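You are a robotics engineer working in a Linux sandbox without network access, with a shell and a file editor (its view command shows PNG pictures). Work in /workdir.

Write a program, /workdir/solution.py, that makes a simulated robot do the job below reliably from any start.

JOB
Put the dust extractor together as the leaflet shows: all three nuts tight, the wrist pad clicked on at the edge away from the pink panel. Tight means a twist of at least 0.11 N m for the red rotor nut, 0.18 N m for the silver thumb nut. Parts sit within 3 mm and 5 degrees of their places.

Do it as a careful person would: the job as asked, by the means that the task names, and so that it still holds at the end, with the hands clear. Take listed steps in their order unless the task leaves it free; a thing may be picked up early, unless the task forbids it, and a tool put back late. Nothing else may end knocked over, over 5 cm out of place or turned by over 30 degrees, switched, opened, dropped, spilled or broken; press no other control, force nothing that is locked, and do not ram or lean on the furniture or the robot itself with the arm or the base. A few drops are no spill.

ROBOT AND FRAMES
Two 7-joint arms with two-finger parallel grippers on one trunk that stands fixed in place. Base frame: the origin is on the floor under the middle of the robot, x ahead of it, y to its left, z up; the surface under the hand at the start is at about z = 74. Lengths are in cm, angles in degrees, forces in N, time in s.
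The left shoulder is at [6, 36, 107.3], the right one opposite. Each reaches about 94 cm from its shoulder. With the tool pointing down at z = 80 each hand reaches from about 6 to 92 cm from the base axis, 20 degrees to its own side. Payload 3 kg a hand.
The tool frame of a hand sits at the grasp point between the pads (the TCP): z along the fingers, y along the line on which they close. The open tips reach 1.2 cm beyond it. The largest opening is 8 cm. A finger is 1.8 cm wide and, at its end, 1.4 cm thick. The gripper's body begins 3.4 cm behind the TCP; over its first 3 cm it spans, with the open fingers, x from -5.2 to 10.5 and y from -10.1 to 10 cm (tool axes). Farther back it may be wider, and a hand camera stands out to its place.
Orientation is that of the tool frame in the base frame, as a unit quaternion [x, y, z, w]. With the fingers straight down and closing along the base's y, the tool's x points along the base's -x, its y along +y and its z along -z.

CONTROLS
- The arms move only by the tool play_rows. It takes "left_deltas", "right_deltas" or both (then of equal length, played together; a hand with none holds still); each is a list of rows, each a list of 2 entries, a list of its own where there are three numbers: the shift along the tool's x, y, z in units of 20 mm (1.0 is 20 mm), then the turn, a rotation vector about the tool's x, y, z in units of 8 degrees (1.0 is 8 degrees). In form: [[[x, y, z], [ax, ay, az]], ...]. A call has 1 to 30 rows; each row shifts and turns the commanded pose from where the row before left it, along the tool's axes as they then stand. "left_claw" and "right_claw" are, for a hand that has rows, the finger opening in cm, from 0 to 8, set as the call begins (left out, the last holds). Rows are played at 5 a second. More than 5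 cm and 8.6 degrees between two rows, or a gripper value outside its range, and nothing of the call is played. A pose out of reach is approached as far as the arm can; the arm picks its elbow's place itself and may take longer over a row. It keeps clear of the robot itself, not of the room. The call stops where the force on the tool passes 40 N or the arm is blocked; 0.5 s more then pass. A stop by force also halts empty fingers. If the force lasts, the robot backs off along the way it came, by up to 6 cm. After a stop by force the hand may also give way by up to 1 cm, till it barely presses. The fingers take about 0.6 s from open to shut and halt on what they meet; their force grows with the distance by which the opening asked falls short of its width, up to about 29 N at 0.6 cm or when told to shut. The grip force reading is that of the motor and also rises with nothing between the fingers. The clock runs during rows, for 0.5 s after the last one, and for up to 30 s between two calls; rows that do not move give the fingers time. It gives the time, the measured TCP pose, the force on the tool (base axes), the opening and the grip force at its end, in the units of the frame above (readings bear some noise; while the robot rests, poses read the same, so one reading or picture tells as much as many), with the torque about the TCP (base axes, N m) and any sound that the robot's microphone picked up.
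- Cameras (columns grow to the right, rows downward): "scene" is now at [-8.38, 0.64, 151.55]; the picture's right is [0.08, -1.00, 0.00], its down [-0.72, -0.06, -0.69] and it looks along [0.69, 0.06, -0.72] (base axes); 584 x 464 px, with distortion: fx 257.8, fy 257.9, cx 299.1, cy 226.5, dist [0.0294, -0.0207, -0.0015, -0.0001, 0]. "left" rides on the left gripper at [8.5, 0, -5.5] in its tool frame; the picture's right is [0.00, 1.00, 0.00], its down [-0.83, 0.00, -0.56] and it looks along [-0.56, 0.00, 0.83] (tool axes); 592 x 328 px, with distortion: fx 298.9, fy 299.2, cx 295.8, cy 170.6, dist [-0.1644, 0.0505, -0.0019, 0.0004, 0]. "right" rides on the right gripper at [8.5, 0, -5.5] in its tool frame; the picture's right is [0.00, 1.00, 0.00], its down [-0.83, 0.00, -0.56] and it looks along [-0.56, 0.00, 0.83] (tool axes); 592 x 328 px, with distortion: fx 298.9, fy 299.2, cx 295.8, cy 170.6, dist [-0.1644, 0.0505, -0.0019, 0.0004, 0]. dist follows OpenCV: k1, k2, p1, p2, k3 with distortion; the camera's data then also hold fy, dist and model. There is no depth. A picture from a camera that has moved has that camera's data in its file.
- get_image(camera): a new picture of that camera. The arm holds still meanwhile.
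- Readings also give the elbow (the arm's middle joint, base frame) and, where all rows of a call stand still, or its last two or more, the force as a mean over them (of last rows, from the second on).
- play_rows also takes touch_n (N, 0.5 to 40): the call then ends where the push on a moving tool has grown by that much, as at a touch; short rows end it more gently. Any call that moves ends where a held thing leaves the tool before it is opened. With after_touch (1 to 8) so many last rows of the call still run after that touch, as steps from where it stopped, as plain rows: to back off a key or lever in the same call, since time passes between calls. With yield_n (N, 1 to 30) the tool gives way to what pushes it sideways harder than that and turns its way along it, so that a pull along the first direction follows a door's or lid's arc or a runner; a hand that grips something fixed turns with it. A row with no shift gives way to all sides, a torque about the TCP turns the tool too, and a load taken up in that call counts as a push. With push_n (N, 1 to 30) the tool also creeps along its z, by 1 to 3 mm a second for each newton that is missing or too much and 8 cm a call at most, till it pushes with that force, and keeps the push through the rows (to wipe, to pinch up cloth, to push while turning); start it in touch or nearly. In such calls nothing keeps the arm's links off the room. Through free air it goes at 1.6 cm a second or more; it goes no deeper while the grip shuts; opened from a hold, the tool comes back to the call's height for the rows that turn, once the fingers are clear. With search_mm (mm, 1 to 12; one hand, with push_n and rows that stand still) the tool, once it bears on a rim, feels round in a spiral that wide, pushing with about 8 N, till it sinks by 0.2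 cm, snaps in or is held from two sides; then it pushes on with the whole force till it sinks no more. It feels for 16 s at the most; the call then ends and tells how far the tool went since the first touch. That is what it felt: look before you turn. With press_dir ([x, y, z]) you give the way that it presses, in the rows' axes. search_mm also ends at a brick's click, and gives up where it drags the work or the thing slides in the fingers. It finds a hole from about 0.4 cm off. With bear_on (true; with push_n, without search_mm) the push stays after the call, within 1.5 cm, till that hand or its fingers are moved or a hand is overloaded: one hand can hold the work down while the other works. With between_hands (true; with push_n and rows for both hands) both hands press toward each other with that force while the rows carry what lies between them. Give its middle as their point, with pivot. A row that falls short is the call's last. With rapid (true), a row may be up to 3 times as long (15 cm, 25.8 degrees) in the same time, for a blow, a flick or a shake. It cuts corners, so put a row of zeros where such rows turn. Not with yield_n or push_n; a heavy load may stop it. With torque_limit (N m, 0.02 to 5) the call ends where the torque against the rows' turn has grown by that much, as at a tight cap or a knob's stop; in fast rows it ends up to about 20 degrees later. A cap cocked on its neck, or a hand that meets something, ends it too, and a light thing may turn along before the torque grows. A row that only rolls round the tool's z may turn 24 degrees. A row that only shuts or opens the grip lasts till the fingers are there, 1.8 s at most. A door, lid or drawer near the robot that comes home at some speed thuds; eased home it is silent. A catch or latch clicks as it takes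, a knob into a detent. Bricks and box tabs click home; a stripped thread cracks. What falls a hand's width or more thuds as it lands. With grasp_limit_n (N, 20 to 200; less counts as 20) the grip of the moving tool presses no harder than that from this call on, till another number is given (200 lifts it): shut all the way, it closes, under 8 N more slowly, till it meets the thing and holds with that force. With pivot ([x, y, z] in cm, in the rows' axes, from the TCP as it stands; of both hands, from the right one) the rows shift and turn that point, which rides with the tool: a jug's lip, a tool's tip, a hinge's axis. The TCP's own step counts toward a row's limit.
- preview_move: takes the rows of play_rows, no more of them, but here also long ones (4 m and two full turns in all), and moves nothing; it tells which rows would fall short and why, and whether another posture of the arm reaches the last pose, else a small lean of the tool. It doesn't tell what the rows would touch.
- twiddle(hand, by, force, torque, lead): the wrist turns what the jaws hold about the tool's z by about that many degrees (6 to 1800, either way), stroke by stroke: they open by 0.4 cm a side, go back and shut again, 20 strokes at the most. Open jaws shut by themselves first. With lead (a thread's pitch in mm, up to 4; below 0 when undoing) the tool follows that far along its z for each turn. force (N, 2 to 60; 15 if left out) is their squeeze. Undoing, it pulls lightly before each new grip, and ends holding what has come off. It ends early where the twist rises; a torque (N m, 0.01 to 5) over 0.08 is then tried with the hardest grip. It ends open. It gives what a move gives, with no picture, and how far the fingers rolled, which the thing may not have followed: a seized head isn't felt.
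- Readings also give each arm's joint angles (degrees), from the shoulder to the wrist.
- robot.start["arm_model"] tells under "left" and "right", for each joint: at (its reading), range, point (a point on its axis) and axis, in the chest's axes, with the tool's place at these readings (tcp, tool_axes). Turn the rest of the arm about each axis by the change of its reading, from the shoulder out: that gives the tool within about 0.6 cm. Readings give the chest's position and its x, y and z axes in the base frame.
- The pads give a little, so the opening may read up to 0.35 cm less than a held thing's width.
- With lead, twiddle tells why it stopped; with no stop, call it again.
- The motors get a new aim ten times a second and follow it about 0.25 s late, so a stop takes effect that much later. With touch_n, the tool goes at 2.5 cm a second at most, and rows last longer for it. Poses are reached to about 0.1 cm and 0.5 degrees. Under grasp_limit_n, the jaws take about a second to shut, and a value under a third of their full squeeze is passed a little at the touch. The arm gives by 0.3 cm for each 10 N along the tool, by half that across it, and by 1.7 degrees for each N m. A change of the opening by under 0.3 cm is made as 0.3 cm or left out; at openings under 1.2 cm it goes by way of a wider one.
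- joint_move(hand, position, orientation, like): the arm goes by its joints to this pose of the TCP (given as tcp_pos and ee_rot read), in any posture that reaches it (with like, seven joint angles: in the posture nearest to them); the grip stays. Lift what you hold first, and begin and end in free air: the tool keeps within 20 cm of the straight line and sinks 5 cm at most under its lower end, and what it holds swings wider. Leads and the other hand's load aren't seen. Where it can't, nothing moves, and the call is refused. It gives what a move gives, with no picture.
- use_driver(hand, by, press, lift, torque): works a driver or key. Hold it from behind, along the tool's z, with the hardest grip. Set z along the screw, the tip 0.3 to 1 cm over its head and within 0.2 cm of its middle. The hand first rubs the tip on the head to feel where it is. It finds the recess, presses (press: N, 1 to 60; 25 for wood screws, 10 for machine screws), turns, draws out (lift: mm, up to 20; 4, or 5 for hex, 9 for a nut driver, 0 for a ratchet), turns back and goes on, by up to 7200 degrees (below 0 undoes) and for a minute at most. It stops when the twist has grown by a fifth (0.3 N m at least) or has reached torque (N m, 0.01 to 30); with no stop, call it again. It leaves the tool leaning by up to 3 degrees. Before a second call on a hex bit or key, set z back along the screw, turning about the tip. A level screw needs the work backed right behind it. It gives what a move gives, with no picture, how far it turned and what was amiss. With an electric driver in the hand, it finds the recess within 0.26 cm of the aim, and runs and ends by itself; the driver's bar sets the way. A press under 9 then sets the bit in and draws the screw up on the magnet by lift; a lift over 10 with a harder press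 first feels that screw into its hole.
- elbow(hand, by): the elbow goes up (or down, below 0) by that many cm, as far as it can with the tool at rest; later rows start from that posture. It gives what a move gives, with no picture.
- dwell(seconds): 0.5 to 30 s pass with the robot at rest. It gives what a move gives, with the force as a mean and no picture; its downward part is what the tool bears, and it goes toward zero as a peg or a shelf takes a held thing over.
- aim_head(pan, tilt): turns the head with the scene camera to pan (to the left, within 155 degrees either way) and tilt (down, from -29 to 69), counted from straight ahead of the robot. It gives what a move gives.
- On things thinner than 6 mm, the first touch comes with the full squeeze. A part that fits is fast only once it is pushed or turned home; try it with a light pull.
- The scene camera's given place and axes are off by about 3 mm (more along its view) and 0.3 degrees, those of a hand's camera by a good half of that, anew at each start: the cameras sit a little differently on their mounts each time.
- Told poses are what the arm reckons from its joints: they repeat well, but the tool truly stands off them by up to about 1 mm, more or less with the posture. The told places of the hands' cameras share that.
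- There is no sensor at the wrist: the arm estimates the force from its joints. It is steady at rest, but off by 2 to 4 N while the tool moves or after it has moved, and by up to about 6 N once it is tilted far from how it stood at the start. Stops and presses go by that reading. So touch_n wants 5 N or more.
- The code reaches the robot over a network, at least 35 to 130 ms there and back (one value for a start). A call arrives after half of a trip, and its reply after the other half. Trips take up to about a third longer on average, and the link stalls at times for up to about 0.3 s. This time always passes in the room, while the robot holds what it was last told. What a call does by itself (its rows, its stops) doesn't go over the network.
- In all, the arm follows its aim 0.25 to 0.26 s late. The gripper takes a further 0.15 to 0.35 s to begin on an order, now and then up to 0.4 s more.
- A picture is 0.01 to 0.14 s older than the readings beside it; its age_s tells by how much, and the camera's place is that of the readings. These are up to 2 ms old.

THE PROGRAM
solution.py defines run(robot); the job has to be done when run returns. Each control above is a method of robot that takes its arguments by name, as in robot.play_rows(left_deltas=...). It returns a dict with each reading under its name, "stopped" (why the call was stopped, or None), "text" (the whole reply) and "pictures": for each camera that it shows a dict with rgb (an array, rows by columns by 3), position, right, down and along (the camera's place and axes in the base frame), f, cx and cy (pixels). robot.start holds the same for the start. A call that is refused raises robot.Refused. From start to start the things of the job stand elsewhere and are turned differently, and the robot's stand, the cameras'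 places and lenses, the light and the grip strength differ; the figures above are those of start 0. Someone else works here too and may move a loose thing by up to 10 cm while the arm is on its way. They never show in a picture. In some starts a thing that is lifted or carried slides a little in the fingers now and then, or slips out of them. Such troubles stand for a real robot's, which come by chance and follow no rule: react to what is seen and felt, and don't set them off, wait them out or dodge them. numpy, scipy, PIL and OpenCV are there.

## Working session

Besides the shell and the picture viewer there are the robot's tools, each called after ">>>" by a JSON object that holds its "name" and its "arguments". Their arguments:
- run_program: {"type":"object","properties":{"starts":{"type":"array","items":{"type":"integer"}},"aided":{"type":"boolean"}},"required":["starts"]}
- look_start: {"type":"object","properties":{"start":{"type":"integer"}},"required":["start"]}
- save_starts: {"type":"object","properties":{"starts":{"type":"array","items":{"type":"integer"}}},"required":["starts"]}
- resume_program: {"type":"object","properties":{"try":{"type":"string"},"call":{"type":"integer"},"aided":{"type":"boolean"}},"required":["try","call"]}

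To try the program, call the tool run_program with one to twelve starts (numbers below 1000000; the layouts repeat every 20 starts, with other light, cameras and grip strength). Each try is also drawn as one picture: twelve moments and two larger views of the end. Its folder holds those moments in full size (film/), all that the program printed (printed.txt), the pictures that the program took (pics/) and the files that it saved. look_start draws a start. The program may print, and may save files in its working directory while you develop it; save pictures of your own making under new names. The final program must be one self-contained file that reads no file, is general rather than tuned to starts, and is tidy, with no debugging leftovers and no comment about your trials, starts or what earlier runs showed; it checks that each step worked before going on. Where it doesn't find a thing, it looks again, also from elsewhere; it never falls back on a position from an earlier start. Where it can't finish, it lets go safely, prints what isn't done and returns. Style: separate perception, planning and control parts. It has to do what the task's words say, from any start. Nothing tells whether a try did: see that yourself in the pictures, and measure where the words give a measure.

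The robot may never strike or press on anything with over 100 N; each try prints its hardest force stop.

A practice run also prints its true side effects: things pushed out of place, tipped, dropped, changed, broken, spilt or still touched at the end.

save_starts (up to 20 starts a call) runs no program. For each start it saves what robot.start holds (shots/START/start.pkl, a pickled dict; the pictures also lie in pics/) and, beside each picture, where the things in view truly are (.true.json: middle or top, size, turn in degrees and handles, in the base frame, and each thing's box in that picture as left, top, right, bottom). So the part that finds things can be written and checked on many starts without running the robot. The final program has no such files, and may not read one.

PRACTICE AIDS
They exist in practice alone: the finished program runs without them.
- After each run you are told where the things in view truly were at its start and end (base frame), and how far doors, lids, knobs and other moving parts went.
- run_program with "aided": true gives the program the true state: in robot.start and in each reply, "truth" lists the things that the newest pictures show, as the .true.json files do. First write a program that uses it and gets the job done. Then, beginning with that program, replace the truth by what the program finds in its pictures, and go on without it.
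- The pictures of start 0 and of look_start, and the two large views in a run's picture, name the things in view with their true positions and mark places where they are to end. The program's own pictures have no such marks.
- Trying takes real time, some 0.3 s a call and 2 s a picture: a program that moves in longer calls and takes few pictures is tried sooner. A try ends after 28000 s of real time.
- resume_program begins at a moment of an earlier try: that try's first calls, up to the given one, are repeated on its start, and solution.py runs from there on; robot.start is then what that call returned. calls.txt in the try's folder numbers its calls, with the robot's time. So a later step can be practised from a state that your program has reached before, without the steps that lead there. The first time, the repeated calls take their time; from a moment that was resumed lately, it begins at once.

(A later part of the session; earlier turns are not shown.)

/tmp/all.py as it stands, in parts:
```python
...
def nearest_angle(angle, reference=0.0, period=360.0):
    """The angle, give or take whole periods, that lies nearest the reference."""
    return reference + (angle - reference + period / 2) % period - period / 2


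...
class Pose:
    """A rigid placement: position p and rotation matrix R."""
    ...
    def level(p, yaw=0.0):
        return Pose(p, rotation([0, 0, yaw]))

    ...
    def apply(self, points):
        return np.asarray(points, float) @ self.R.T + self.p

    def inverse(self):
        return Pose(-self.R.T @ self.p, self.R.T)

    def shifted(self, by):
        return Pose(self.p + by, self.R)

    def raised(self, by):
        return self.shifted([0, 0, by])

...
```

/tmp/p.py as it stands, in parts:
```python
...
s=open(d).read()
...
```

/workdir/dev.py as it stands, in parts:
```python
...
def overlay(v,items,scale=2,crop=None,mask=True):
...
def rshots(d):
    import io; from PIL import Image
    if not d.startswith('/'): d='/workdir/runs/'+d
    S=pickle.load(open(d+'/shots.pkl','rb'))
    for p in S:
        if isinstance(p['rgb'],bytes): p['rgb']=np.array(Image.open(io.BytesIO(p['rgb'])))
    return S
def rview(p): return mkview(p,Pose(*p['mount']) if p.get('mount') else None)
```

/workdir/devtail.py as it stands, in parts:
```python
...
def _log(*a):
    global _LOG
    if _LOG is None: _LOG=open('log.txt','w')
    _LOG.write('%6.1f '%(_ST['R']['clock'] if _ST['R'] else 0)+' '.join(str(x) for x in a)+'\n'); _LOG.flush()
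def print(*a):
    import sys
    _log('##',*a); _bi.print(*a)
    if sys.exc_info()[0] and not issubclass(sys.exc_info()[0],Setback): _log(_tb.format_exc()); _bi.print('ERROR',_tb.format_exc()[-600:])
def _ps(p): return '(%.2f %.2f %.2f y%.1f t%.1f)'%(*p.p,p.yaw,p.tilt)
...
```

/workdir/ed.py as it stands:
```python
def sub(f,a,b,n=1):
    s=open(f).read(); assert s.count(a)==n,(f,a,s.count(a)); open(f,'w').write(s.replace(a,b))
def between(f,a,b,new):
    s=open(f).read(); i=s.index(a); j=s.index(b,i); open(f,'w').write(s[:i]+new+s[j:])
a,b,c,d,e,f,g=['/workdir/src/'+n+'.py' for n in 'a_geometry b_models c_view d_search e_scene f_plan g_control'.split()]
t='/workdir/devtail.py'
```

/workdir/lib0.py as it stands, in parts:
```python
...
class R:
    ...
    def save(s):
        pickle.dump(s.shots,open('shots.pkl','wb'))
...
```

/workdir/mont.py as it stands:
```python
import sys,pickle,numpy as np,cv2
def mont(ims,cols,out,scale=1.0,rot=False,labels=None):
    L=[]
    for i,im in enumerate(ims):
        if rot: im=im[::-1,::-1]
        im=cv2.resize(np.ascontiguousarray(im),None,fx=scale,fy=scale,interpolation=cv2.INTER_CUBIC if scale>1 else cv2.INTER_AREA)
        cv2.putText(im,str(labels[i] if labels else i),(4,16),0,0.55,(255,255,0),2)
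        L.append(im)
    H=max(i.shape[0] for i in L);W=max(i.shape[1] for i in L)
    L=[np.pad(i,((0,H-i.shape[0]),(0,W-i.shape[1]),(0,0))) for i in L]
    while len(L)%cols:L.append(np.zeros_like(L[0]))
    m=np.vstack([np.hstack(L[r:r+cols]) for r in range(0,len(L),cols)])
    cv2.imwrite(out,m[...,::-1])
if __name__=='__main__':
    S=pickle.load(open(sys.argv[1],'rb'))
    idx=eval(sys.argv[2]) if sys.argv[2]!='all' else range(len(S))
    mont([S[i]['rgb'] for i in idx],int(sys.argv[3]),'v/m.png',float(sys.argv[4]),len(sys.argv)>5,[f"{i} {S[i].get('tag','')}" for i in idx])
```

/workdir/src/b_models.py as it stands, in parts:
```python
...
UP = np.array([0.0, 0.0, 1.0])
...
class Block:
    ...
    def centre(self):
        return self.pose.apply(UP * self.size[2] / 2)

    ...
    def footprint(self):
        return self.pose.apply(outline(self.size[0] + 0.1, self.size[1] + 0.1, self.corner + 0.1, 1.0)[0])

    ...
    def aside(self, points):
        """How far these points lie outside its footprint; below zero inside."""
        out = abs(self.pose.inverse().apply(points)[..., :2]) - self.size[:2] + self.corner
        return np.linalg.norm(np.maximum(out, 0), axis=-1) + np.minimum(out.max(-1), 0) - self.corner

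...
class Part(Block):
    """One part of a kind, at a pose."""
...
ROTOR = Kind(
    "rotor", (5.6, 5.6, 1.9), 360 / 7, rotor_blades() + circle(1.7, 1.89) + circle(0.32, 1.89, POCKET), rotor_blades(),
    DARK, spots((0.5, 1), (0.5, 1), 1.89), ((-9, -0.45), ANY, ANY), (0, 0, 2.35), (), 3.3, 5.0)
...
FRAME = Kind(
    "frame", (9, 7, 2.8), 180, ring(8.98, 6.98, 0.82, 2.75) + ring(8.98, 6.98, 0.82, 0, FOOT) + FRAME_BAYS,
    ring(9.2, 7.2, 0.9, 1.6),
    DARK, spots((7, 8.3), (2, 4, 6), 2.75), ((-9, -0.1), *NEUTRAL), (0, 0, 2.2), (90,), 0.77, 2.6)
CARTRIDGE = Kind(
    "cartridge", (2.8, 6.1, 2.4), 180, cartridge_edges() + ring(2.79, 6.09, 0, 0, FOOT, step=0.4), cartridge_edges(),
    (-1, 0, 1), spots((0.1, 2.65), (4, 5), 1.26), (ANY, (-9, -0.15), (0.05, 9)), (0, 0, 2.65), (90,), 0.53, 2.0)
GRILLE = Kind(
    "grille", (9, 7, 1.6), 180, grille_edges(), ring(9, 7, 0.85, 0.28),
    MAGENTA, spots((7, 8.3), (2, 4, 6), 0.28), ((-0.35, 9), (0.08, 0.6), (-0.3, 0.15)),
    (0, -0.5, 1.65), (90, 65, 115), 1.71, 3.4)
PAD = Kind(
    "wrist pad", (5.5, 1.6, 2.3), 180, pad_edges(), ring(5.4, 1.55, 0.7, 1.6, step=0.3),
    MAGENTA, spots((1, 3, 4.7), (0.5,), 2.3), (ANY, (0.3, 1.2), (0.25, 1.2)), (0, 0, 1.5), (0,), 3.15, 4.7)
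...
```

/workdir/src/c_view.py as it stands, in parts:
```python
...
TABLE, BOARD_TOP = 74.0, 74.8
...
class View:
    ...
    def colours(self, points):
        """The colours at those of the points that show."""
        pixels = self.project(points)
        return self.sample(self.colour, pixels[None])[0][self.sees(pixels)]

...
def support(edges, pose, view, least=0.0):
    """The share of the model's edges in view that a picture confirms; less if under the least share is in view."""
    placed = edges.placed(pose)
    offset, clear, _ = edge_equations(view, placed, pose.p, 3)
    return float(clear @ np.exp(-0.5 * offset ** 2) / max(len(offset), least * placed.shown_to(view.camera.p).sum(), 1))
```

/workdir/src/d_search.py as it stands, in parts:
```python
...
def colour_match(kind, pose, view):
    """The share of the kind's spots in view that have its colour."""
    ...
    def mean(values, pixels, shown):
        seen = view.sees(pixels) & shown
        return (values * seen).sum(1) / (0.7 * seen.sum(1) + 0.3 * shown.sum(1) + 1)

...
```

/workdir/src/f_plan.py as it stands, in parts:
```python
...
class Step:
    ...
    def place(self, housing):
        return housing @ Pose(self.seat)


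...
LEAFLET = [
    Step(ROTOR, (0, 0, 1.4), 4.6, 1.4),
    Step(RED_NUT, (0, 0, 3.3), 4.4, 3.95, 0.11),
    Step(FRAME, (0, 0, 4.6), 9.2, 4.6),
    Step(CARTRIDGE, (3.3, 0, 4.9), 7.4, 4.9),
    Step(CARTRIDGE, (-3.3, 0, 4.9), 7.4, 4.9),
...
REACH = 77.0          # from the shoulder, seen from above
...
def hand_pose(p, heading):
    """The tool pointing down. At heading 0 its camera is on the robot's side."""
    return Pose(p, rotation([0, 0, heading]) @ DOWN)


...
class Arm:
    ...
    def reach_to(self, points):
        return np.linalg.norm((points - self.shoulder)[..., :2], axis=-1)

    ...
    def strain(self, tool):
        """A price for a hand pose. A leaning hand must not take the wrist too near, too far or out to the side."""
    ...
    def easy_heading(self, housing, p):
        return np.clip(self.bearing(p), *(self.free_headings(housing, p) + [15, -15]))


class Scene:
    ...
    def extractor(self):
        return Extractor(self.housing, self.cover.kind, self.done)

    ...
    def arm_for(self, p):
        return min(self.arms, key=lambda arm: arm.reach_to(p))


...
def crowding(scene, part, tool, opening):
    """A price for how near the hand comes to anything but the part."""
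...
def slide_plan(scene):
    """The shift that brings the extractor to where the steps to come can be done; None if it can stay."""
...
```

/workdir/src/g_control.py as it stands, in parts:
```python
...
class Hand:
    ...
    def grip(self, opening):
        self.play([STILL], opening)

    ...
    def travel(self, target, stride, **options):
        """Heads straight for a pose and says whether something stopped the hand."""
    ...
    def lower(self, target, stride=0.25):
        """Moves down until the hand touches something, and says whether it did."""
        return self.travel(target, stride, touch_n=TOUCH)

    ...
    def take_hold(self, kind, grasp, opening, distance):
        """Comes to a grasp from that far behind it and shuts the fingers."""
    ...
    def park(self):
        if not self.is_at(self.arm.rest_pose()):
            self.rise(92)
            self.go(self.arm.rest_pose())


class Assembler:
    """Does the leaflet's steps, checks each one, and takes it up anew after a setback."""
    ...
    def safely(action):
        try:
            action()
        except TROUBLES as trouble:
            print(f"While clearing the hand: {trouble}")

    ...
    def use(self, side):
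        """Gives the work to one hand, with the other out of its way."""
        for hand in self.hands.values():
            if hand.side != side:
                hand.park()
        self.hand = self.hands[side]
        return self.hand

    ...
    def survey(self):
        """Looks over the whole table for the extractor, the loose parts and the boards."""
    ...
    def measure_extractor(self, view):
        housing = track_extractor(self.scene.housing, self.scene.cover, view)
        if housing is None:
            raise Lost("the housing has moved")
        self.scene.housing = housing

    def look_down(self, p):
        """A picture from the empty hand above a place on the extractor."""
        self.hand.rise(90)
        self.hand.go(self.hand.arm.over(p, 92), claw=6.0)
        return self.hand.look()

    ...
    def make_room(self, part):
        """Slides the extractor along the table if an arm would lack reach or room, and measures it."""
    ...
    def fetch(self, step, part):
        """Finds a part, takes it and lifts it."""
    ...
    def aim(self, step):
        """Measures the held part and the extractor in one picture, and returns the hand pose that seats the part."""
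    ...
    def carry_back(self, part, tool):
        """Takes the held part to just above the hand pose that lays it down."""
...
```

```bash
cd /workdir && python3 - <<'E'
from ed import *
between(g,'    def make_room(self, part):','    def fetch(','''    def make_room(self, part):
        """Slides the extractor if an arm would lack reach or room, and calls up the hand for a part."""
        scene = self.scene
        shift = slide_plan(scene)
        if shift is not None:
            self.slide(shift)
        self.use(scene.arm_for(part.pose.p).side)
        if part.kind is GRILLE and scene.extractor.aside(part.centre) > 7:   # once held, it hides the extractor
            self.measure_extractor(self.look_down(scene.housing.p))

    def slide(self, shift):
        """Draws the extractor along the table by the topmost part in its middle."""
        scene = self.scene
        hand = self.use(scene.arm_for(scene.housing.p).side)
        self.measure_extractor(self.look_down(scene.housing.p))
        kind, handle = scene.handle.kind, scene.handle.place(scene.housing)
        p = handle.apply(kind.grip)
        if kind is FRAME:
            grasp = hand_pose(p + 0.7 * UP, nearest_angle(handle.yaw + 90, hand.heading, 180))
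        else:
            grasp = hand_pose(p, hand.arm.easy_heading(scene.housing, p))
        hand.take_hold(kind, grasp, kind.opening, 90 - grasp.p[2])
        goal = hand.aim.shifted(shift)
        for _ in range(3):
            if not hand.travel(goal, 0.6, touch_n=18):
                break
        scene.housing = scene.housing.shifted((hand.pose.p - p) * [1, 1, 0])
        hand.grip(kind.opening)
        self.measure_extractor(self.look_down(scene.housing.p))

''')
E
cat > x5.py <<'E'
# dev harness: shuffle the parts into a fresh arrangement, then do the job from scratch
def run(robot):
    import os
    start=int(re.findall(r'start(\d+)',os.getcwd())[-1]); rng=np.random.default_rng(start)
    try:
        A=Assembler(robot); A.survey(); sc=A.scene
        order=list(sc.loose); rng.shuffle(order); moved=0
        for part in order:
            kind=part.kind; step=[s for s in LEAFLET if s.kind is kind][0]
            if moved>=4 or rng.random()>(0.9 if kind in(PAD,CARTRIDGE) else 0.45): continue
            board=min(sc.boards,key=lambda b:b.aside(part.centre)); edge=rng.random()<0.6
            try:
                hand=A.use(sc.arm_for(part.pose.p).side); A.fetch(step,part)
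            except Setback as s:
                _log('harness',s); A.safely(A.let_go); continue
            tool=None
            for _ in range(3000):
                pose=Pose.level([*(part.centre[:2]+rng.uniform(-8,8,2)),BOARD_TOP],rng.uniform(0,360)); new=Part(kind,pose)
                off=board.aside(pose.p)
                if off>0.3 or (edge and off<-0.7 and _<2500): continue
                others=[o for o in sc.loose if o is not part]
                if min(o.aside(new.footprint()).min() for o in others)<0.3 or any(new.aside(o.centre)<0 for o in others): continue
                if sc.extractor.aside(new.footprint()).min()<2 or new.footprint()[:,0].min()<board.footprint()[:,0].min()-3: continue
                t=pose@A.in_hand.inverse()
                if hand.arm.strain(t)>500 or hand.arm.reach_to(t.p)>REACH-1 or crowding(sc,part,t.raised(0.6),kind.opening)>130: continue
                tool=t; break
            try:
                if tool is not None:
                    A.carry_back(part,tool); hand.lower(tool.raised(-0.3)); part.pose=hand.pose@A.in_hand; A.held=None
                    _log('MOVED',kind.name,_ps(part.pose),'off %.1f'%off); moved+=1
            except Setback as s: _log('harness',s)
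            A.safely(A.let_go)
        for h in A.hands.values(): h.park()
        B=Assembler(robot)
        for side,h in B.hands.items(): h.readings.update(A.hands[side].readings); h.aim=A.hands[side].aim; h.elbow_inward=A.hands[side].elbow_inward
        _log('FRESH'); B.run()
    except Exception: _log(_tb.format_exc()); raise
    finally: _pk.dump(_SHOTS,open('shots.pkl','wb'))
E
cat > Q <<'E'
#!/bin/bash
# Q run : shuffle-harness summary
for d in runs/$1_start*; do echo "== $d"; grep -E "MOVED|harness|##|Traceback|Error|located.* t([3-9]|[0-9][0-9]+)\]" $d/log.txt | sed -E 's/; the commanded pose.*//; s/^ +//; s/ +/ /g' | cut -c1-${W:-130}; done
E
chmod +x Q; ./mk x5.py; awk 'length>120{print FILENAME":"FNR": "length}' src/*.py
```

```text
(no output)
```

>>> {"name": "run_program", "arguments": {"starts": [200,203,206,209,212,215], "aided": true}}

```text
start 200: the program ran to its end; ended at 1010 s after 562 calls; force stops 0; side effects: none; picture: runs/039_start200/film.png
truly, at the start (base frame, cm): extractor housing middle [73.3, 4.3, 78.6], turned -1.0 degrees; extractor rotor middle [52.2, 27.9, 75.7], turned 28.0 degrees; filter frame middle [73.2, 34.7, 76.2], turned -92.0 degrees; filter cartridge middle [55.7, -10.0, 76.0], turned -179.0 degrees; filter cartridge middle [56.6, -20.6, 76.0], turned -90.0 degrees; extractor grille middle [76.7, -19.7, 75.6], turned -113.0 degrees; red rotor nut middle [49.6, 40.6, 75.3], turned 105.0 degrees; silver thumb nut middle [57.9, 42.7, 75.4], turned -92.0 degrees; silver thumb nut middle [63.2, 45.8, 75.4], turned 10.0 degrees; wrist pad middle [56.6, -28.8, 75.9], turned 0.0 degrees; rotor board middle [65.2, 34.9, 74.4], turned -92.0 degrees; filter board middle [65.6, -20.0,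 74.4], turned -90.0 degrees; door lever middle [23.9, 72.2, 102.1], turned to -0.0 degrees (shut 0.0, open 40.0)
truly, at the end (base frame, cm): extractor housing middle [64.9, 8.5, 78.6], turned -9.0 degrees; filter frame middle [64.9, 8.5, 80.0], turned 171.0 degrees; filter cartridge middle [61.7, 9.0, 80.1], turned 171.0 degrees; filter cartridge middle [68.2, 7.9, 80.1], turned -9.0 degrees; extractor grille middle [64.9, 8.5, 82.2], turned -9.0 degrees; silver thumb nut middle [72.4, 7.2, 82.3], turned -157.0 degrees; silver thumb nut middle [57.4, 9.7, 82.3], turned -69.0 degrees; wrist pad middle [65.8, 13.6, 82.9], turned -9.0 degrees; rotor board middle [65.2, 34.9, 74.4], turned -92.0 degrees; filter board middle [65.6, -20.0, 74.4], turned -90.0 degrees; black powder jar middle [74.6, -44.0, 76.1], turned -90.0 degrees; purple powder jar middle [74.6, -50.5, 76.1], turned -90.0 degrees; yellow powder jar middle [81.1, -44.0, 76.1], turned -90.0 degrees; beige powder jar middle [81.1, -50.5, 76.1], turned -90.0 degrees; green lacquer bottle middle [87.6, -44.0, 77.4], turned -90.0 degrees
truly, parts that move: door lever turns from 0 (shut) to 40 (open) degrees: -0 at the start, -0 to -0 on the way, -0 at the end
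The extractor is assembled.

start 203: the program ran to its end; ended at 1190 s after 638 calls; force stops 1, the hardest at 40 N; side effects: none; picture: runs/039_start203/film.png
truly, at the start (base frame, cm): extractor housing middle [62.9, -1.5, 78.6], turned 5.0 degrees; extractor rotor middle [46.6, 21.5, 75.7], turned -90.0 degrees; filter frame middle [63.6, 25.0, 76.2], turned -90.0 degrees; filter cartridge middle [46.5, -22.0, 76.0], turned -88.0 degrees; filter cartridge middle [46.7, -30.8, 76.0], turned -88.0 degrees; extractor grille middle [69.4, -32.1, 75.6], turned -93.0 degrees; red rotor nut middle [40.5, 32.2, 75.3], turned 123.0 degrees; silver thumb nut middle [48.1, 32.5, 75.4], turned -90.0 degrees; silver thumb nut middle [52.8, 36.6, 75.1], turned -32.0 degrees; wrist pad middle [46.9, -39.0, 75.9], turned 2.0 degrees; rotor board middle [55.6, 25.0, 74.4], turned -90.0 degrees; filter board middle [55.7, -29.9, 74.4], turned -88.0 degrees; door lever middle [13.8, 62.2, 102.1], turned to -0.0 degrees (shut 0.0, open 40.0)
truly, at the end (base frame, cm): extractor housing middle [57.4, -1.6, 78.6], turned 2.0 degrees; filter frame middle [57.3, -1.6, 80.0], turned -178.0 degrees; filter cartridge middle [54.0, -1.8, 80.1], turned 2.0 degrees; filter cartridge middle [60.5, -1.6, 80.1], turned 2.0 degrees; extractor grille middle [57.3, -1.5, 82.2], turned 2.0 degrees; silver thumb nut middle [49.8, -1.9, 82.3], turned 110.0 degrees; silver thumb nut middle [65.0, -1.4, 82.3], turned 13.0 degrees; wrist pad middle [57.1, 3.7, 82.9], turned 2.0 degrees; filter board middle [55.7, -29.9, 74.4], turned -88.0 degrees; rotor board middle [55.6, 25.0, 74.4], turned -90.0 degrees; black powder jar middle [64.6, -54.0, 76.1], turned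 -90.0 degrees; yellow powder jar middle [71.1, -54.0, 76.1], turned -90.0 degrees; purple powder jar middle [64.6, -60.5, 76.1], turned -90.0 degrees; green lacquer bottle middle [77.6, -54.0, 77.4], turned -90.0 degrees; beige powder jar middle [71.1, -60.5, 76.1], turned -90.0 degrees; orange lacquer bottle middle [77.6, -60.5, 77.4], turned -90.0 degrees
truly, parts that move: door lever turns from 0 (shut) to 40 (open) degrees: -0 at the start, -0 to -0 on the way, -0 at the end
silver nut: the fingers came down on something
silver nut: it leans and is laid flat first
silver nut: it leans and is laid flat first
The extractor is assembled.

start 206: the program ran to its end; ended at 982 s after 534 calls; force stops 0; side effects: none; picture: runs/039_start206/film.png
truly, at the start (base frame, cm): extractor housing middle [70.3, -8.9, 78.6], turned 92.0 degrees; extractor rotor middle [50.3, 13.5, 75.7], turned -136.0 degrees; filter frame middle [73.6, 20.0, 76.2], turned -90.0 degrees; filter cartridge middle [58.4, -27.4, 76.0], turned -88.0 degrees; filter cartridge middle [56.6, -35.6, 76.0], turned -90.0 degrees; extractor grille middle [73.6, -35.0, 75.6], turned -90.0 degrees; red rotor nut middle [49.3, 26.0, 75.3], turned 63.0 degrees; silver thumb nut middle [58.1, 27.5, 75.4], turned -90.0 degrees; silver thumb nut middle [63.6, 27.5, 75.4], turned -90.0 degrees; wrist pad middle [56.6, -43.8, 75.9], turned 0.0 degrees; filter board middle [65.6, -35.0, 74.4], turned -90.0 degrees; rotor board middle [65.6, 20.0, 74.4], turned -90.0 degrees
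truly, at the end (base frame, cm): extractor housing middle [65.6, -5.5, 78.6], turned 92.0 degrees; filter frame middle [65.6, -5.5, 80.0], turned -88.0 degrees; filter cartridge middle [65.8, -8.8, 80.1], turned -88.0 degrees; filter cartridge middle [65.5, -2.2, 80.1], turned -88.0 degrees; extractor grille middle [65.6, -5.6, 82.2], turned 92.0 degrees; silver thumb nut middle [65.8, -13.1, 82.3], turned 67.0 degrees; silver thumb nut middle [65.4, 2.1, 82.3], turned -145.0 degrees; wrist pad middle [60.4, -5.7, 82.9], turned 92.0 degrees; filter board middle [65.6, -35.0, 74.4], turned -90.0 degrees; rotor board middle [65.6, 20.0, 74.4], turned -90.0 degrees; door lever middle [23.8, 57.2, 102.1], turned to -0.0 degrees (shut 0.0, open 40.0); black powder jar middle [74.6, -59.0, 76.1], turned -90.0 degrees; yellow powder jar middle [81.1, -59.0, 76.1], turned -90.0 degrees; purple powder jar middle [74.6, -65.5, 76.1], turned -90.0 degrees
truly, parts that move: door lever turns from 0 (shut) to 40 (open) degrees: -0 at the start, -0 to -0 on the way, -0 at the end
The extractor is assembled.

start 209: the program ran to its end; ended at 1034 s after 569 calls; force stops 0; side effects: none; picture: runs/039_start209/film.png
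truly, at the start (base frame, cm): extractor housing middle [67.2, 2.7, 78.6], turned 90.0 degrees; extractor rotor middle [59.6, 24.7, 75.7], turned -2.0 degrees; filter frame middle [78.6, 30.0, 76.2], turned -90.0 degrees; filter cartridge middle [62.7, -15.7, 76.0], turned -91.0 degrees; filter cartridge middle [62.6, -24.5, 76.0], turned -91.0 degrees; extractor grille middle [81.9, -26.6, 75.6], turned 88.0 degrees; red rotor nut middle [55.5, 37.5, 75.3], turned 135.0 degrees; silver thumb nut middle [63.1, 37.5, 75.4], turned -90.0 degrees; silver thumb nut middle [68.6, 37.5, 75.4], turned -90.0 degrees; wrist pad middle [67.3, -34.4, 75.9], turned 45.0 degrees; rotor board middle [70.6, 30.0, 74.4], turned -90.0 degrees; filter board middle [71.6, -24.0, 74.4], turned -91.0 degrees
truly, at the end (base frame, cm): extractor housing middle [67.1, 4.6, 78.6], turned 87.0 degrees; filter frame middle [67.1, 4.6, 80.0], turned -93.0 degrees; filter cartridge middle [67.2, 7.9, 80.1], turned -93.0 degrees; filter cartridge middle [66.9, 1.4, 80.1], turned 87.0 degrees; extractor grille middle [67.1, 4.6, 82.2], turned 87.0 degrees; red rotor nut middle [67.1, 4.6, 77.9], turned 135.0 degrees; silver thumb nut middle [66.8, -3.0, 82.3], turned -44.0 degrees; silver thumb nut middle [67.5, 12.2, 82.3], turned -144.0 degrees; wrist pad middle [61.9, 4.9, 82.9], turned 87.0 degrees; rotor board middle [70.6, 30.0, 74.4], turned -90.0 degrees; filter board middle [71.6, -24.0, 74.4], turned -91.0 degrees; black powder jar middle [79.6, -49.0, 76.1], turned -90.0 degrees; purple powder jar middle [79.6, -55.5, 76.1], turned -90.0 degrees; yellow powder jar middle [86.1, -49.0, 76.1], turned -90.0 degrees
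The extractor is assembled.

start 212: the program ran to its end; ended at 1092 s after 596 calls; force stops 0; side effects: none; picture: runs/039_start212/film.png
truly, at the start (base frame, cm): extractor housing middle [65.6, -1.7, 78.6], turned 8.0 degrees; extractor rotor middle [47.9, 23.2, 75.7], turned 11.0 degrees; filter frame middle [68.6, 25.0, 76.2], turned -90.0 degrees; filter cartridge middle [50.9, -19.9, 76.0], turned 133.0 degrees; filter cartridge middle [51.5, -29.7, 76.0], turned -93.0 degrees; extractor grille middle [68.6, -26.4, 75.6], turned 102.0 degrees; red rotor nut middle [47.6, 32.5, 75.3], turned -90.0 degrees; silver thumb nut middle [53.1, 32.5, 75.4], turned -90.0 degrees; silver thumb nut middle [58.7, 33.8, 75.4], turned -93.0 degrees; wrist pad middle [51.0, -37.9, 75.9], turned -3.0 degrees; rotor board middle [60.6, 25.0, 74.4], turned -90.0 degrees; filter board middle [60.5, -29.6, 74.4], turned -93.0 degrees
truly, at the end (base frame, cm): extractor housing middle [62.9, -1.6, 78.6], turned 4.0 degrees; filter frame middle [63.0, -1.6, 80.0], turned -176.0 degrees; filter cartridge middle [59.8, -1.9, 80.1], turned -176.0 degrees; filter cartridge middle [66.3, -1.4, 80.1], turned 5.0 degrees; extractor grille middle [62.9, -1.5, 82.2], turned 4.0 degrees; silver thumb nut middle [55.3, -2.1, 82.3], turned -26.0 degrees; silver thumb nut middle [70.5, -1.0, 82.3], turned -154.0 degrees; wrist pad middle [62.5, 3.7, 82.9], turned 4.0 degrees; filter board middle [60.5, -29.6, 74.4], turned -93.0 degrees; rotor board middle [60.6, 25.0, 74.4], turned -90.0 degrees; black powder jar middle [69.6, -54.0, 76.1], turned -90.0 degrees; yellow powder jar middle [76.1, -54.0, 76.1], turned -90.0 degrees; purple powder jar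 middle [69.6, -60.5, 76.1], turned -90.0 degrees; beige powder jar middle [76.1, -60.5, 76.1], turned -90.0 degrees; green lacquer bottle middle [82.6, -54.0, 77.4], turned -90.0 degrees
red nut: the fingers did not get it
silver nut: it leans and is laid flat first
The extractor is assembled.

start 215: the program ran to its end; ended at 1054 s after 590 calls; force stops 0; side effects: none; picture: runs/039_start215/film.png
truly, at the start (base frame, cm): extractor housing middle [67.7, -3.4, 78.6], turned -67.0 degrees; extractor rotor middle [46.2, 14.7, 75.7], turned -103.0 degrees; filter frame middle [68.6, 25.0, 76.2], turned -90.0 degrees; filter cartridge middle [51.6, -21.8, 76.0], turned -90.0 degrees; filter cartridge middle [51.6, -30.6, 76.0], turned -90.0 degrees; extractor grille middle [68.9, -24.8, 75.6], turned -5.0 degrees; red rotor nut middle [50.0, 25.6, 75.3], turned 34.0 degrees; silver thumb nut middle [53.1, 32.5, 75.4], turned -90.0 degrees; silver thumb nut middle [58.6, 32.5, 75.4], turned -90.0 degrees; wrist pad middle [51.6, -38.8, 75.9], turned 0.0 degrees; rotor board middle [60.6, 25.0, 74.4], turned -90.0 degrees; filter board middle [60.6, -30.0, 74.4], turned -90.0 degrees
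truly, at the end (base frame, cm): extractor housing middle [65.1, -1.8, 78.6], turned -69.0 degrees; filter frame middle [65.1, -1.8, 80.0], turned -69.0 degrees; filter cartridge middle [63.9, 1.3, 80.1], turned -69.0 degrees; filter cartridge middle [66.2, -4.9, 80.1], turned -69.0 degrees; extractor grille middle [65.1, -1.9, 82.2], turned -69.0 degrees; silver thumb nut middle [67.8, -8.9, 82.3], turned -159.0 degrees; silver thumb nut middle [62.3, 5.3, 82.3], turned -155.0 degrees; wrist pad middle [70.0, 0.0, 82.9], turned -69.0 degrees; filter board middle [60.6, -30.0, 74.4], turned -90.0 degrees; rotor board middle [60.6, 25.0, 74.4], turned -90.0 degrees; black powder jar middle [69.6, -54.0, 76.1], turned -90.0 degrees; yellow powder jar middle [76.1, -54.0, 76.1], turned -90.0 degrees; purple powder jar middle [69.6, -60.5, 76.1], turned -90.0 degrees; beige powder jar middle [76.1, -60.5, 76.1], turned -90.0 degrees; green lacquer bottle middle [82.6, -54.0, 77.4], turned -90.0 degrees
The extractor is assembled.
```

```bash
cd /workdir; ./S 039; ./Q 039; W=200 ./L2 039_start203 "passed its limit" 10 6
```

```text
039_start200 find< [0.7, 0.71, 0.73] tw [0.28, 0.35, 0.34] ey 38.78 judge< [0.53, 0.57] track< [0.55, 0.6] surveys 2 locates 14 shots 99
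039_start203 find< [0.41, 0.44, 0.44] tw [0.3, 0.33, 0.42] ey 39.79 judge< [0.54, 0.6] track< [0.55, 0.58] surveys 2 locates 16 shots 117
039_start206 find< [0.47, 0.71, 0.74] tw [0.34, 0.26, 0.34] ey 39.1 judge< [0.58, 0.6] track< [0.63, 0.65] surveys 2 locates 12 shots 95
039_start209 find< [0.73, 0.75, 0.75] tw [0.37, 0.25, 0.21, 0.29] ey 39.89 judge< [0.55, 0.59] track< [0.6, 0.65] surveys 2 locates 13 shots 94
039_start212 find< [0.44, 0.6, 0.62] tw [0.34, 0.28, 0.31] ey 39.19 judge< [0.53, 0.58] track< [0.55, 0.6] surveys 2 locates 15 shots 108
039_start215 find< [0.41, 0.47, 0.57] tw [0.61, 0.35, 0.24, 0.39] ey 39.8 judge< [0.57, 0.57] track< [0.55, 0.62] surveys 2 locates 13 shots 100
== runs/039_start200
98.3 harness it has moved
126.5 MOVED cartridge (59.35 -7.81 74.78 y8.8 t0.1) off -0.6
149.6 harness the fingers came down on something
181.8 MOVED red nut (56.77 37.31 74.74 y15.3 t0.0) off -8.2
214.0 MOVED rotor (52.64 24.23 74.79 y-91.5 t0.0) off -0.7
331.7 located (52.77 24.30 74.76 y11.7 t8.2) T[52.8 24.2 74.0 y-91 t8]
638.2 located (59.41 -7.84 74.76 y8.8 t7.0) T[59.4 -7.8 74.0 y-172 t7]
1010.3 ## The extractor is assembled.
== runs/039_start203
113.3 MOVED grille (64.53 -28.67 74.81 y-91.7 t0.0) off -7.8
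145.4 MOVED frame (63.86 18.86 74.88 y49.9 t0.2) off -5.6
180.3 MOVED silver nut (48.38 36.27 74.70 y-168.9 t0.0) off -0.0
216.1 MOVED cartridge (49.29 -20.12 74.75 y174.8 t0.2) off -2.9
735.8 located (48.38 36.09 74.68 y-21.9 t47.6) T[48.4 36.6 73.6 y105 t48]
762.7 ## silver nut: the fingers came down on something
784.5 located (53.31 36.28 74.51 y1.1 t40.6) T[53.3 36.7 73.4 y-27 t42]
816.1 ## silver nut: it leans and is laid flat first
979.2 located (48.37 36.13 74.62 y1.4 t45.1) T[48.4 36.6 73.5 y106 t47]
1007.3 ## silver nut: it leans and is laid flat first
1190.2 ## The extractor is assembled.
== runs/039_start206
100.0 harness it has moved
134.6 MOVED silver nut (56.72 22.11 74.76 y-149.9 t0.2) off -8.0
169.3 MOVED cartridge (55.01 -21.93 74.76 y132.6 t0.2) off 0.3
602.4 located (55.22 -22.21 74.70 y132.9 t6.5) T[55.2 -22.0 74.0 y-47 t7]
982.4 ## The extractor is assembled.
== runs/039_start209
120.5 MOVED cartridge (58.42 -26.80 74.84 y-119.5 t0.3) off -3.6
155.7 MOVED red nut (60.35 36.10 74.78 y50.8 t0.1) off -5.2
188.1 MOVED rotor (64.88 28.96 74.79 y-131.2 t0.1) off -10.7
233.9 MOVED silver nut (63.29 40.92 74.74 y121.7 t0.2) off -0.4
1034.1 ## The extractor is assembled.
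== runs/039_start212
112.7 MOVED silver nut (47.75 36.20 74.77 y48.8 t0.0) off -0.1
142.9 MOVED rotor (51.89 26.27 74.80 y-78.5 t0.1) off -7.6
194.3 MOVED red nut (44.42 27.66 74.78 y-108.2 t0.1) off -0.2
227.8 MOVED cartridge (50.87 -30.45 74.80 y87.8 t0.3) off -6.9
374.3 ## red nut: the fingers did not get it
879.5 located (47.70 36.18 74.64 y0.2 t46.0) T[47.7 36.7 73.3 y-31 t45]
905.6 ## silver nut: it leans and is laid flat first
1091.9 ## The extractor is assembled.
== runs/039_start215
117.3 MOVED frame (76.67 24.67 74.80 y62.2 t0.3) off -0.6
162.7 MOVED rotor (47.93 18.54 74.84 y87.4 t0.1) off -4.2
194.5 MOVED cartridge (50.80 -29.37 74.82 y99.8 t0.1) off -6.5
228.1 MOVED wrist pad (57.40 -41.92 74.87 y-174.8 t0.3) off 0.1
1054.2 ## The extractor is assembled.
735.8 best_grasp (48.38 36.09 74.68 y-21.9 t47.6) T[48.4 36.6 73.6 y105 t48] heading -90 lean 0 open 4.0 drawback 235 crowd 15 strain 94 3.2s
751.2 c416 l 23 {'claw': 4.0} p [48.41, 36.55, 90.14] h-90.0 F [-0.5, -0.6, -0.8] w 3.98 0.0 j7 -91.2 ey 36.09 
752.6 c417 l 4 p [48.37, 36.57, 81.78] h-89.8 F [-2.3, 0.4, 0.5] w 3.98 0.1 j7 -91.1 ey 36.03 
752.6 best_grasp (48.39 36.09 74.67 y-22.1 t47.1) T[48.4 36.6 73.6 y105 t48] heading -90 lean 0 open 4.0 drawback 235 crowd 16 strain 91 2.9s
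756.6 c419 l 2 {'claw': 4.0} p [48.49, 36.58, 81.78] h-89.9 F [-2.3, 0.8, 0.4] w 3.98 0.1 j7 -91.1 ey 36.01 
760.6 c420 l 20 {'touch_n': 6.0} p [48.44, 36.58, 77.42] h-89.9 F [-1.9, 1.0, 0.1] w 3.98 0.1 j7 -91.3 ey 36.02 ['stopped in row 17 : the force on the tool changed by as much as was asked']
761.6 c421 l 5 {'touch_n': 6.0} p [48.45, 36.57, 77.42] h-89.8 F [-0.4, 0.8, -0.7] w 3.98 0.1 j7 -91.3 ey 36.02 ['stopped in row 2 : the force on the tool changed by as much as was asked']
762.7 c422 l 5 {'touch_n': 6.0} p [48.46, 36.58, 77.39] h-89.8 F [-1.0, 0.6, -1.4] w 3.98 0.1 j7 -91.2 ey 36.02 ['stopped in row 2 : the force on the tool changed by as much as was asked']
762.7 ## silver nut: the fingers came down on something
762.7 > let_go call 422
763.8 c423 l 1 {'claw': 5.48} p [48.53, 36.44, 77.54] h-90.2 F [-1.7, 1.1, -0.8] w 5.47 0.1 j7 -91.2 ey 36.02 ['stopped in row 1 : the force on the tool passed its limit at 40 N (the readings are from
766.2 c424 l 9 p [48.5, 36.46, 91.97] h-90.1 F [-2.0, -1.2, 0.2] w 5.47 0.0 j7 -90.4 ey 36.1 
766.2 > make_room silver nut call 424
770.9 c425 l 17 {'claw': 7.0} p [46.4, 34.58, 89.95] h43.1 F [-1.8, -0.5, 0.8] w 6.97 0.0 j7 43.8 ey 35.3 
774.0 c427 l 12 {'claw': 7.0} p [46.33, 38.55, 89.99] h-41.1 F [-1.4, -0.9, -0.7] w 6.97 0.0 j7 -44.8 ey 36.41 
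774.0 find silver nut 0.62(53.34 36.30 74.50 y0.3 t39.2) 0.60(48.38 36.10 74.67 y-0.1 t47.0) 1.3s
777.4 c429 l 7 {'claw': 7.0} p [53.29, 39.5, 89.98] h-85.6 F [-1.7, 0.6, 0.2] w 6.97 0.0 j7 -90.0 ey 36.69 
```

```bash
cd /workdir && grep -E " find [a-z ]+ 0\.[345]" runs/039_*/log.txt | cut -c6-175 | sed -E 's/ +/ /g; s/\/log.txt//' | head -20; echo; W=180 ./L2 039_start212 "did not get it" 9 0 | grep -v " c[0-9]* [lr] [0-9]* *p "; W=180 ./L2 039_start212 "did not get it" 0 14 | grep located;  echo; W=180 ./L2 039_start200 "came down" 9 0| grep -v " c[0-9]* [lr] [0-9]* *p "
```

```text
039_start203: 54.4 find silver nut 0.44(52.85 35.95 74.44 y-88.5 t57.5) 24.9s
039_start203: 277.9 find silver nut 0.44(53.02 36.40 74.41 y-31.0 t34.0) 0.41(48.34 36.43 74.13 y-0.2 t31.9) 24.9s
039_start203: 277.9 find silver nut 0.41(48.34 36.43 74.13 y-0.2 t31.9) 22.7s
039_start206: 297.3 find rotor 0.47(50.31 13.48 74.78 y18.2 t0.1) 0.42(62.71 21.00 78.34 y30.4 t45.4) 1.9s
039_start212: 285.9 find silver nut 0.44(47.75 36.54 74.37 y-0.1 t26.3) 23.4s
039_start215: 59.3 find rotor 0.41(46.24 14.70 74.77 y153.9 t0.2) 18.8s
039_start215: 126.7 find rotor 0.47(46.25 14.71 74.73 y51.0 t0.1) 1.8s
039_start215: 295.9 find rotor 0.57(47.89 18.51 74.72 y-15.7 t0.1) 17.9s

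363.3 find red nut 0.74(44.46 27.64 74.80 y-0.0 t1.7) 
363.3 located (44.47 27.62 74.80 y-0.1 t0.0) T[44.4 27.7 74.8 y162 t0]
363.3 best_grasp (44.47 27.62 74.80 y-0.1 t0.0) T[44.4 27.7 74.8 y162 t0] heading -12 lean 0 open 4.0 drawback 0 crowd 0 strain 0 
365.8 c178 l 7 {'claw': 4.0} p [44.5, 27.64, 89.96] h-11.8 F [-1.1, 0.9, -0.9] w 4.0 0.0 j7 -39.5 ey 14.7 
367.1 best_grasp (44.45 27.65 74.80 y-0.0 t0.0) T[44.4 27.7 74.8 y162 t0] heading -12 lean 0 open 4.0 drawback 0 crowd 0 strain 0 
368.6 c181 l 2 {'claw': 4.0} p [44.47, 27.61, 81.65] h-11.9 F [-0.3, -0.8, -0.9] w 4.0 0.0 j7 -47.2 ey 13.5 
373.1 c182 l 20 {'touch_n': 6.0} p [44.46, 27.59, 76.1] h-11.9 F [-0.5, -0.1, 1.1] w 4.0 0.1 j7 -54.5 ey 11.41 
374.3 c183 l 1 {'claw': 0} p [44.46, 27.59, 76.1] h-11.9 F [-0.5, -0.1, 1.0] w 0.0 21.5 j7 -54.5 ey 11.41 
374.3 ## red nut: the fingers did not get it

137.8 located (56.74 -28.70 74.82 y0.1 t0.0) T[56.6 -28.8 74.8 y0 t0]
137.8 best_grasp (56.74 -28.70 74.82 y0.1 t0.0) T[56.6 -28.8 74.8 y0 t0] heading 0 lean 0 open 4.7 drawback 0 crowd 0 strain 8 
140.5 c72 r 8 {'claw': 4.7} p [56.69, -28.65, 90.05] h0.0 F [-0.8, -2.2, 1.5] w 4.67 0.1 j7 8.6 ey -34.19 
141.9 best_grasp (56.74 -28.70 74.82 y0.1 t0.0) T[56.6 -28.8 74.8 y0 t0] heading 0 lean 0 open 4.7 drawback 0 crowd 0 strain 8 
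143.2 c75 r 2 {'claw': 4.7} p [56.71, -28.67, 81.81] h0.1 F [0.0, -0.9, 0.3] w 4.67 0.1 j7 8.8 ey -33.5 
147.3 c76 r 20 {'touch_n': 6.0} p [56.77, -28.65, 77.35] h0.2 F [-1.1, -1.1, -0.1] w 4.67 0.1 j7 8.7 ey -33.08 ['stopped in row 18 : the force on the tool changed by as much as was
148.4 c77 r 5 {'touch_n': 6.0} p [56.78, -28.64, 77.34] h0.1 F [-1.0, -2.3, 0.5] w 4.67 0.1 j7 8.7 ey -33.11 ['stopped in row 3 : the force on the tool changed by as much as was as
149.6 c78 r 5 {'touch_n': 6.0} p [56.81, -28.63, 77.34] h0.2 F [-1.2, -1.8, -0.8] w 4.67 0.4 j7 8.7 ey -33.11 ['stopped in row 3 : the force on the tool changed by as much as was a
149.6 harness the fingers came down on something
```

```bash
cd /workdir && sed -n 1,60p dev.py; grep -n -B12 -A3 "find rotor 0.47" runs/039_start215/log.txt | grep -E "shot|find|located" ; grep -n -B12 -A22 "find rotor 0.47" runs/039_start206/log.txt | grep -E "shot|find|located"
```

```text
import pickle,glob,numpy as np,cv2,sys
cv2.setNumThreads(1)
from mont import mont
for f in sorted(glob.glob('/workdir/src/[a-g]_*.py')): exec(compile(open(f).read(),f,'exec'))
def shots(s): return pickle.load(open(f'/workdir/data/{s}/shots.pkl','rb'))
def toolof(p):
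    h=p['cam']; st=p['state']
    return Pose(st[h+'_tcp_pos'],Rotation.from_quat(st[h+'_ee_rot']).as_matrix())
def mkview(p,mount=None):
    v=View(p,toolof(p),p['state'][p['cam']+'_gripper_width'],mount or Pose()); v.raw=p; return v
def tpose(t): return Pose.level([*t['centre'][:2],t['foot_top_z'][0]],t['yaw'])
def things(s): return pickle.load(open(f'/workdir/data/{s}/things.pkl','rb'))
def named(L,n): return [t for t in L if t['name']==n]
def overlay(v,items,scale=2,crop=None,mask=True):
    im=v.raw['rgb'].copy()
    if mask: im[v.free==0]=(im[v.free==0]*0.7+np.array([0,0,70])).astype(np.uint8)
    im=cv2.resize(im,None,fx=scale,fy=scale,interpolation=cv2.INTER_CUBIC)
    allp=[]
    for e,pose in items:
        P,uv,n=v.trace(e.placed(pose))
        if len(P)==0: continue
        off,cl=v.nearest_edges(uv,n,3); allp.append(uv)
        for a,b,o,c in zip(uv,n,off,cl):
            t=np.array([b[1],-b[0]])*0.8
            col=(0,255,0) if abs(o)<1 and c>0.5 else (255,255,0) if c>0.5 else (255,0,255)
            f=lambda q:tuple(np.round(((q+0.5)*scale-0.5)*16).astype(int).tolist())
            cv2.line(im,f(a-t),f(a+t),col,1,cv2.LINE_AA,4)
    if crop and allp:
        c=((np.concatenate(allp).min(0)+np.concatenate(allp).max(0))/2*scale).astype(int); k=int(crop*scale)
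        im=np.pad(im,((k,k),(k,k),(0,0)))[c[1]:c[1]+2*k,c[0]:c[0]+2*k]
    return np.ascontiguousarray(im[::-1,::-1])
def ps(p): return '(%.2f %.2f %.2f y%.2f t%.2f)'%(*p.p,p.yaw,p.tilt)
def rshots(d):
    import io; from PIL import Image
    if not d.startswith('/'): d='/workdir/runs/'+d
    S=pickle.load(open(d+'/shots.pkl','rb'))
    for p in S:
        if isinstance(p['rgb'],bytes): p['rgb']=np.array(Image.open(io.BytesIO(p['rgb'])))
    return S
def rview(p): return mkview(p,Pose(*p['mount']) if p.get('mount') else None)
91- 123.5    shot 20 locate rotor
93- 126.7    shot 21 locate rotor
94: 126.7    find rotor 0.47(46.25 14.71 74.73 y51.0 t0.1) 1.8s
97- 131.6    shot 22 locate rotor
211- 288.3    shot 44 look_down
215- 294.1    shot 45 locate rotor
217- 297.3    shot 46 locate rotor
218: 297.3    find rotor 0.47(50.31 13.48 74.78 y18.2 t0.1) 0.42(62.71 21.00 78.34 y30.4 t45.4) 1.9s
221- 302.3    shot 47 locate rotor
223- 304.9    shot 48 locate rotor
225- 307.1    shot 49 locate rotor
227- 309.6    shot 50 locate rotor
228- 309.6    find rotor 0.77(50.30 13.47 74.76 y-84.6 t0.2) 1.6s
229- 309.6   located (50.30 13.47 74.79 y-84.6 t0.0) T[50.3 13.5 74.8 y-136 t0]
233- 316.0    shot 51 inspect rotor
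```

```bash
cd /workdir && export OMP_NUM_THREADS=1 OPENBLAS_NUM_THREADS=1; cat > t23.py <<'E'
from dev import *
from PIL import Image
ims=[]
for run,ids,pose in (('039_start215',(20,21,22,23),Pose.level((46.25,14.71,74.8),51.0)),('039_start206',(45,46,47,48),Pose.level((50.31,13.48,74.8),18.2))):
    S=rshots(run); V=[rview(S[i]) for i in ids]
    for v in V:
        best=max(((support(ROTOR.edges,Pose.level(pose.p,y),v),y) for y in np.arange(0,51.4,1.5)))
        print(run,'sup %.2f col %.2f'%(support(ROTOR.edges,pose,v),colour_match(ROTOR,pose,v)),'best',np.round(best,2),np.round(v.colours(pose.apply(ROTOR.spots))[:,0].mean(),2))
        ims.append(overlay(v,[(ROTOR.edges,pose)],1.3,110))
Image.fromarray(np.vstack([np.hstack(ims[:4]),np.hstack(ims[4:])])).save('v/a.png')
E
python3 t23.py; sed -n 94,108p runs/039_start215/log.txt | grep -E "find|located"
```

```text
039_start215 sup 0.57 col 1.00 best [ 0.57 51.  ] -1.0
039_start215 sup 0.76 col 0.38 best [ 0.76 51.  ] -0.21
039_start215 sup 0.75 col 0.03 best [ 0.75 51.  ] -0.05
039_start215 sup 0.76 col 1.00 best [ 0.76 51.  ] -0.5
039_start206 sup 0.73 col 1.00 best [ 0.72 18.  ] -0.97
039_start206 sup 0.76 col 0.27 best [ 0.75 18.  ] -0.17
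039_start206 sup 0.76 col 0.02 best [ 0.76 18.  ] 0.0
039_start206 sup 0.77 col 1.00 best [ 0.77 18.  ] -0.48
 126.7    find rotor 0.47(46.25 14.71 74.73 y51.0 t0.1) 1.8s
 138.8    find rotor 0.73(46.26 14.70 74.75 y102.4 t0.1) 2.2s
 138.8   located (46.25 14.70 74.78 y102.5 t0.0) T[46.2 14.7 74.8 y-103 t0]
```

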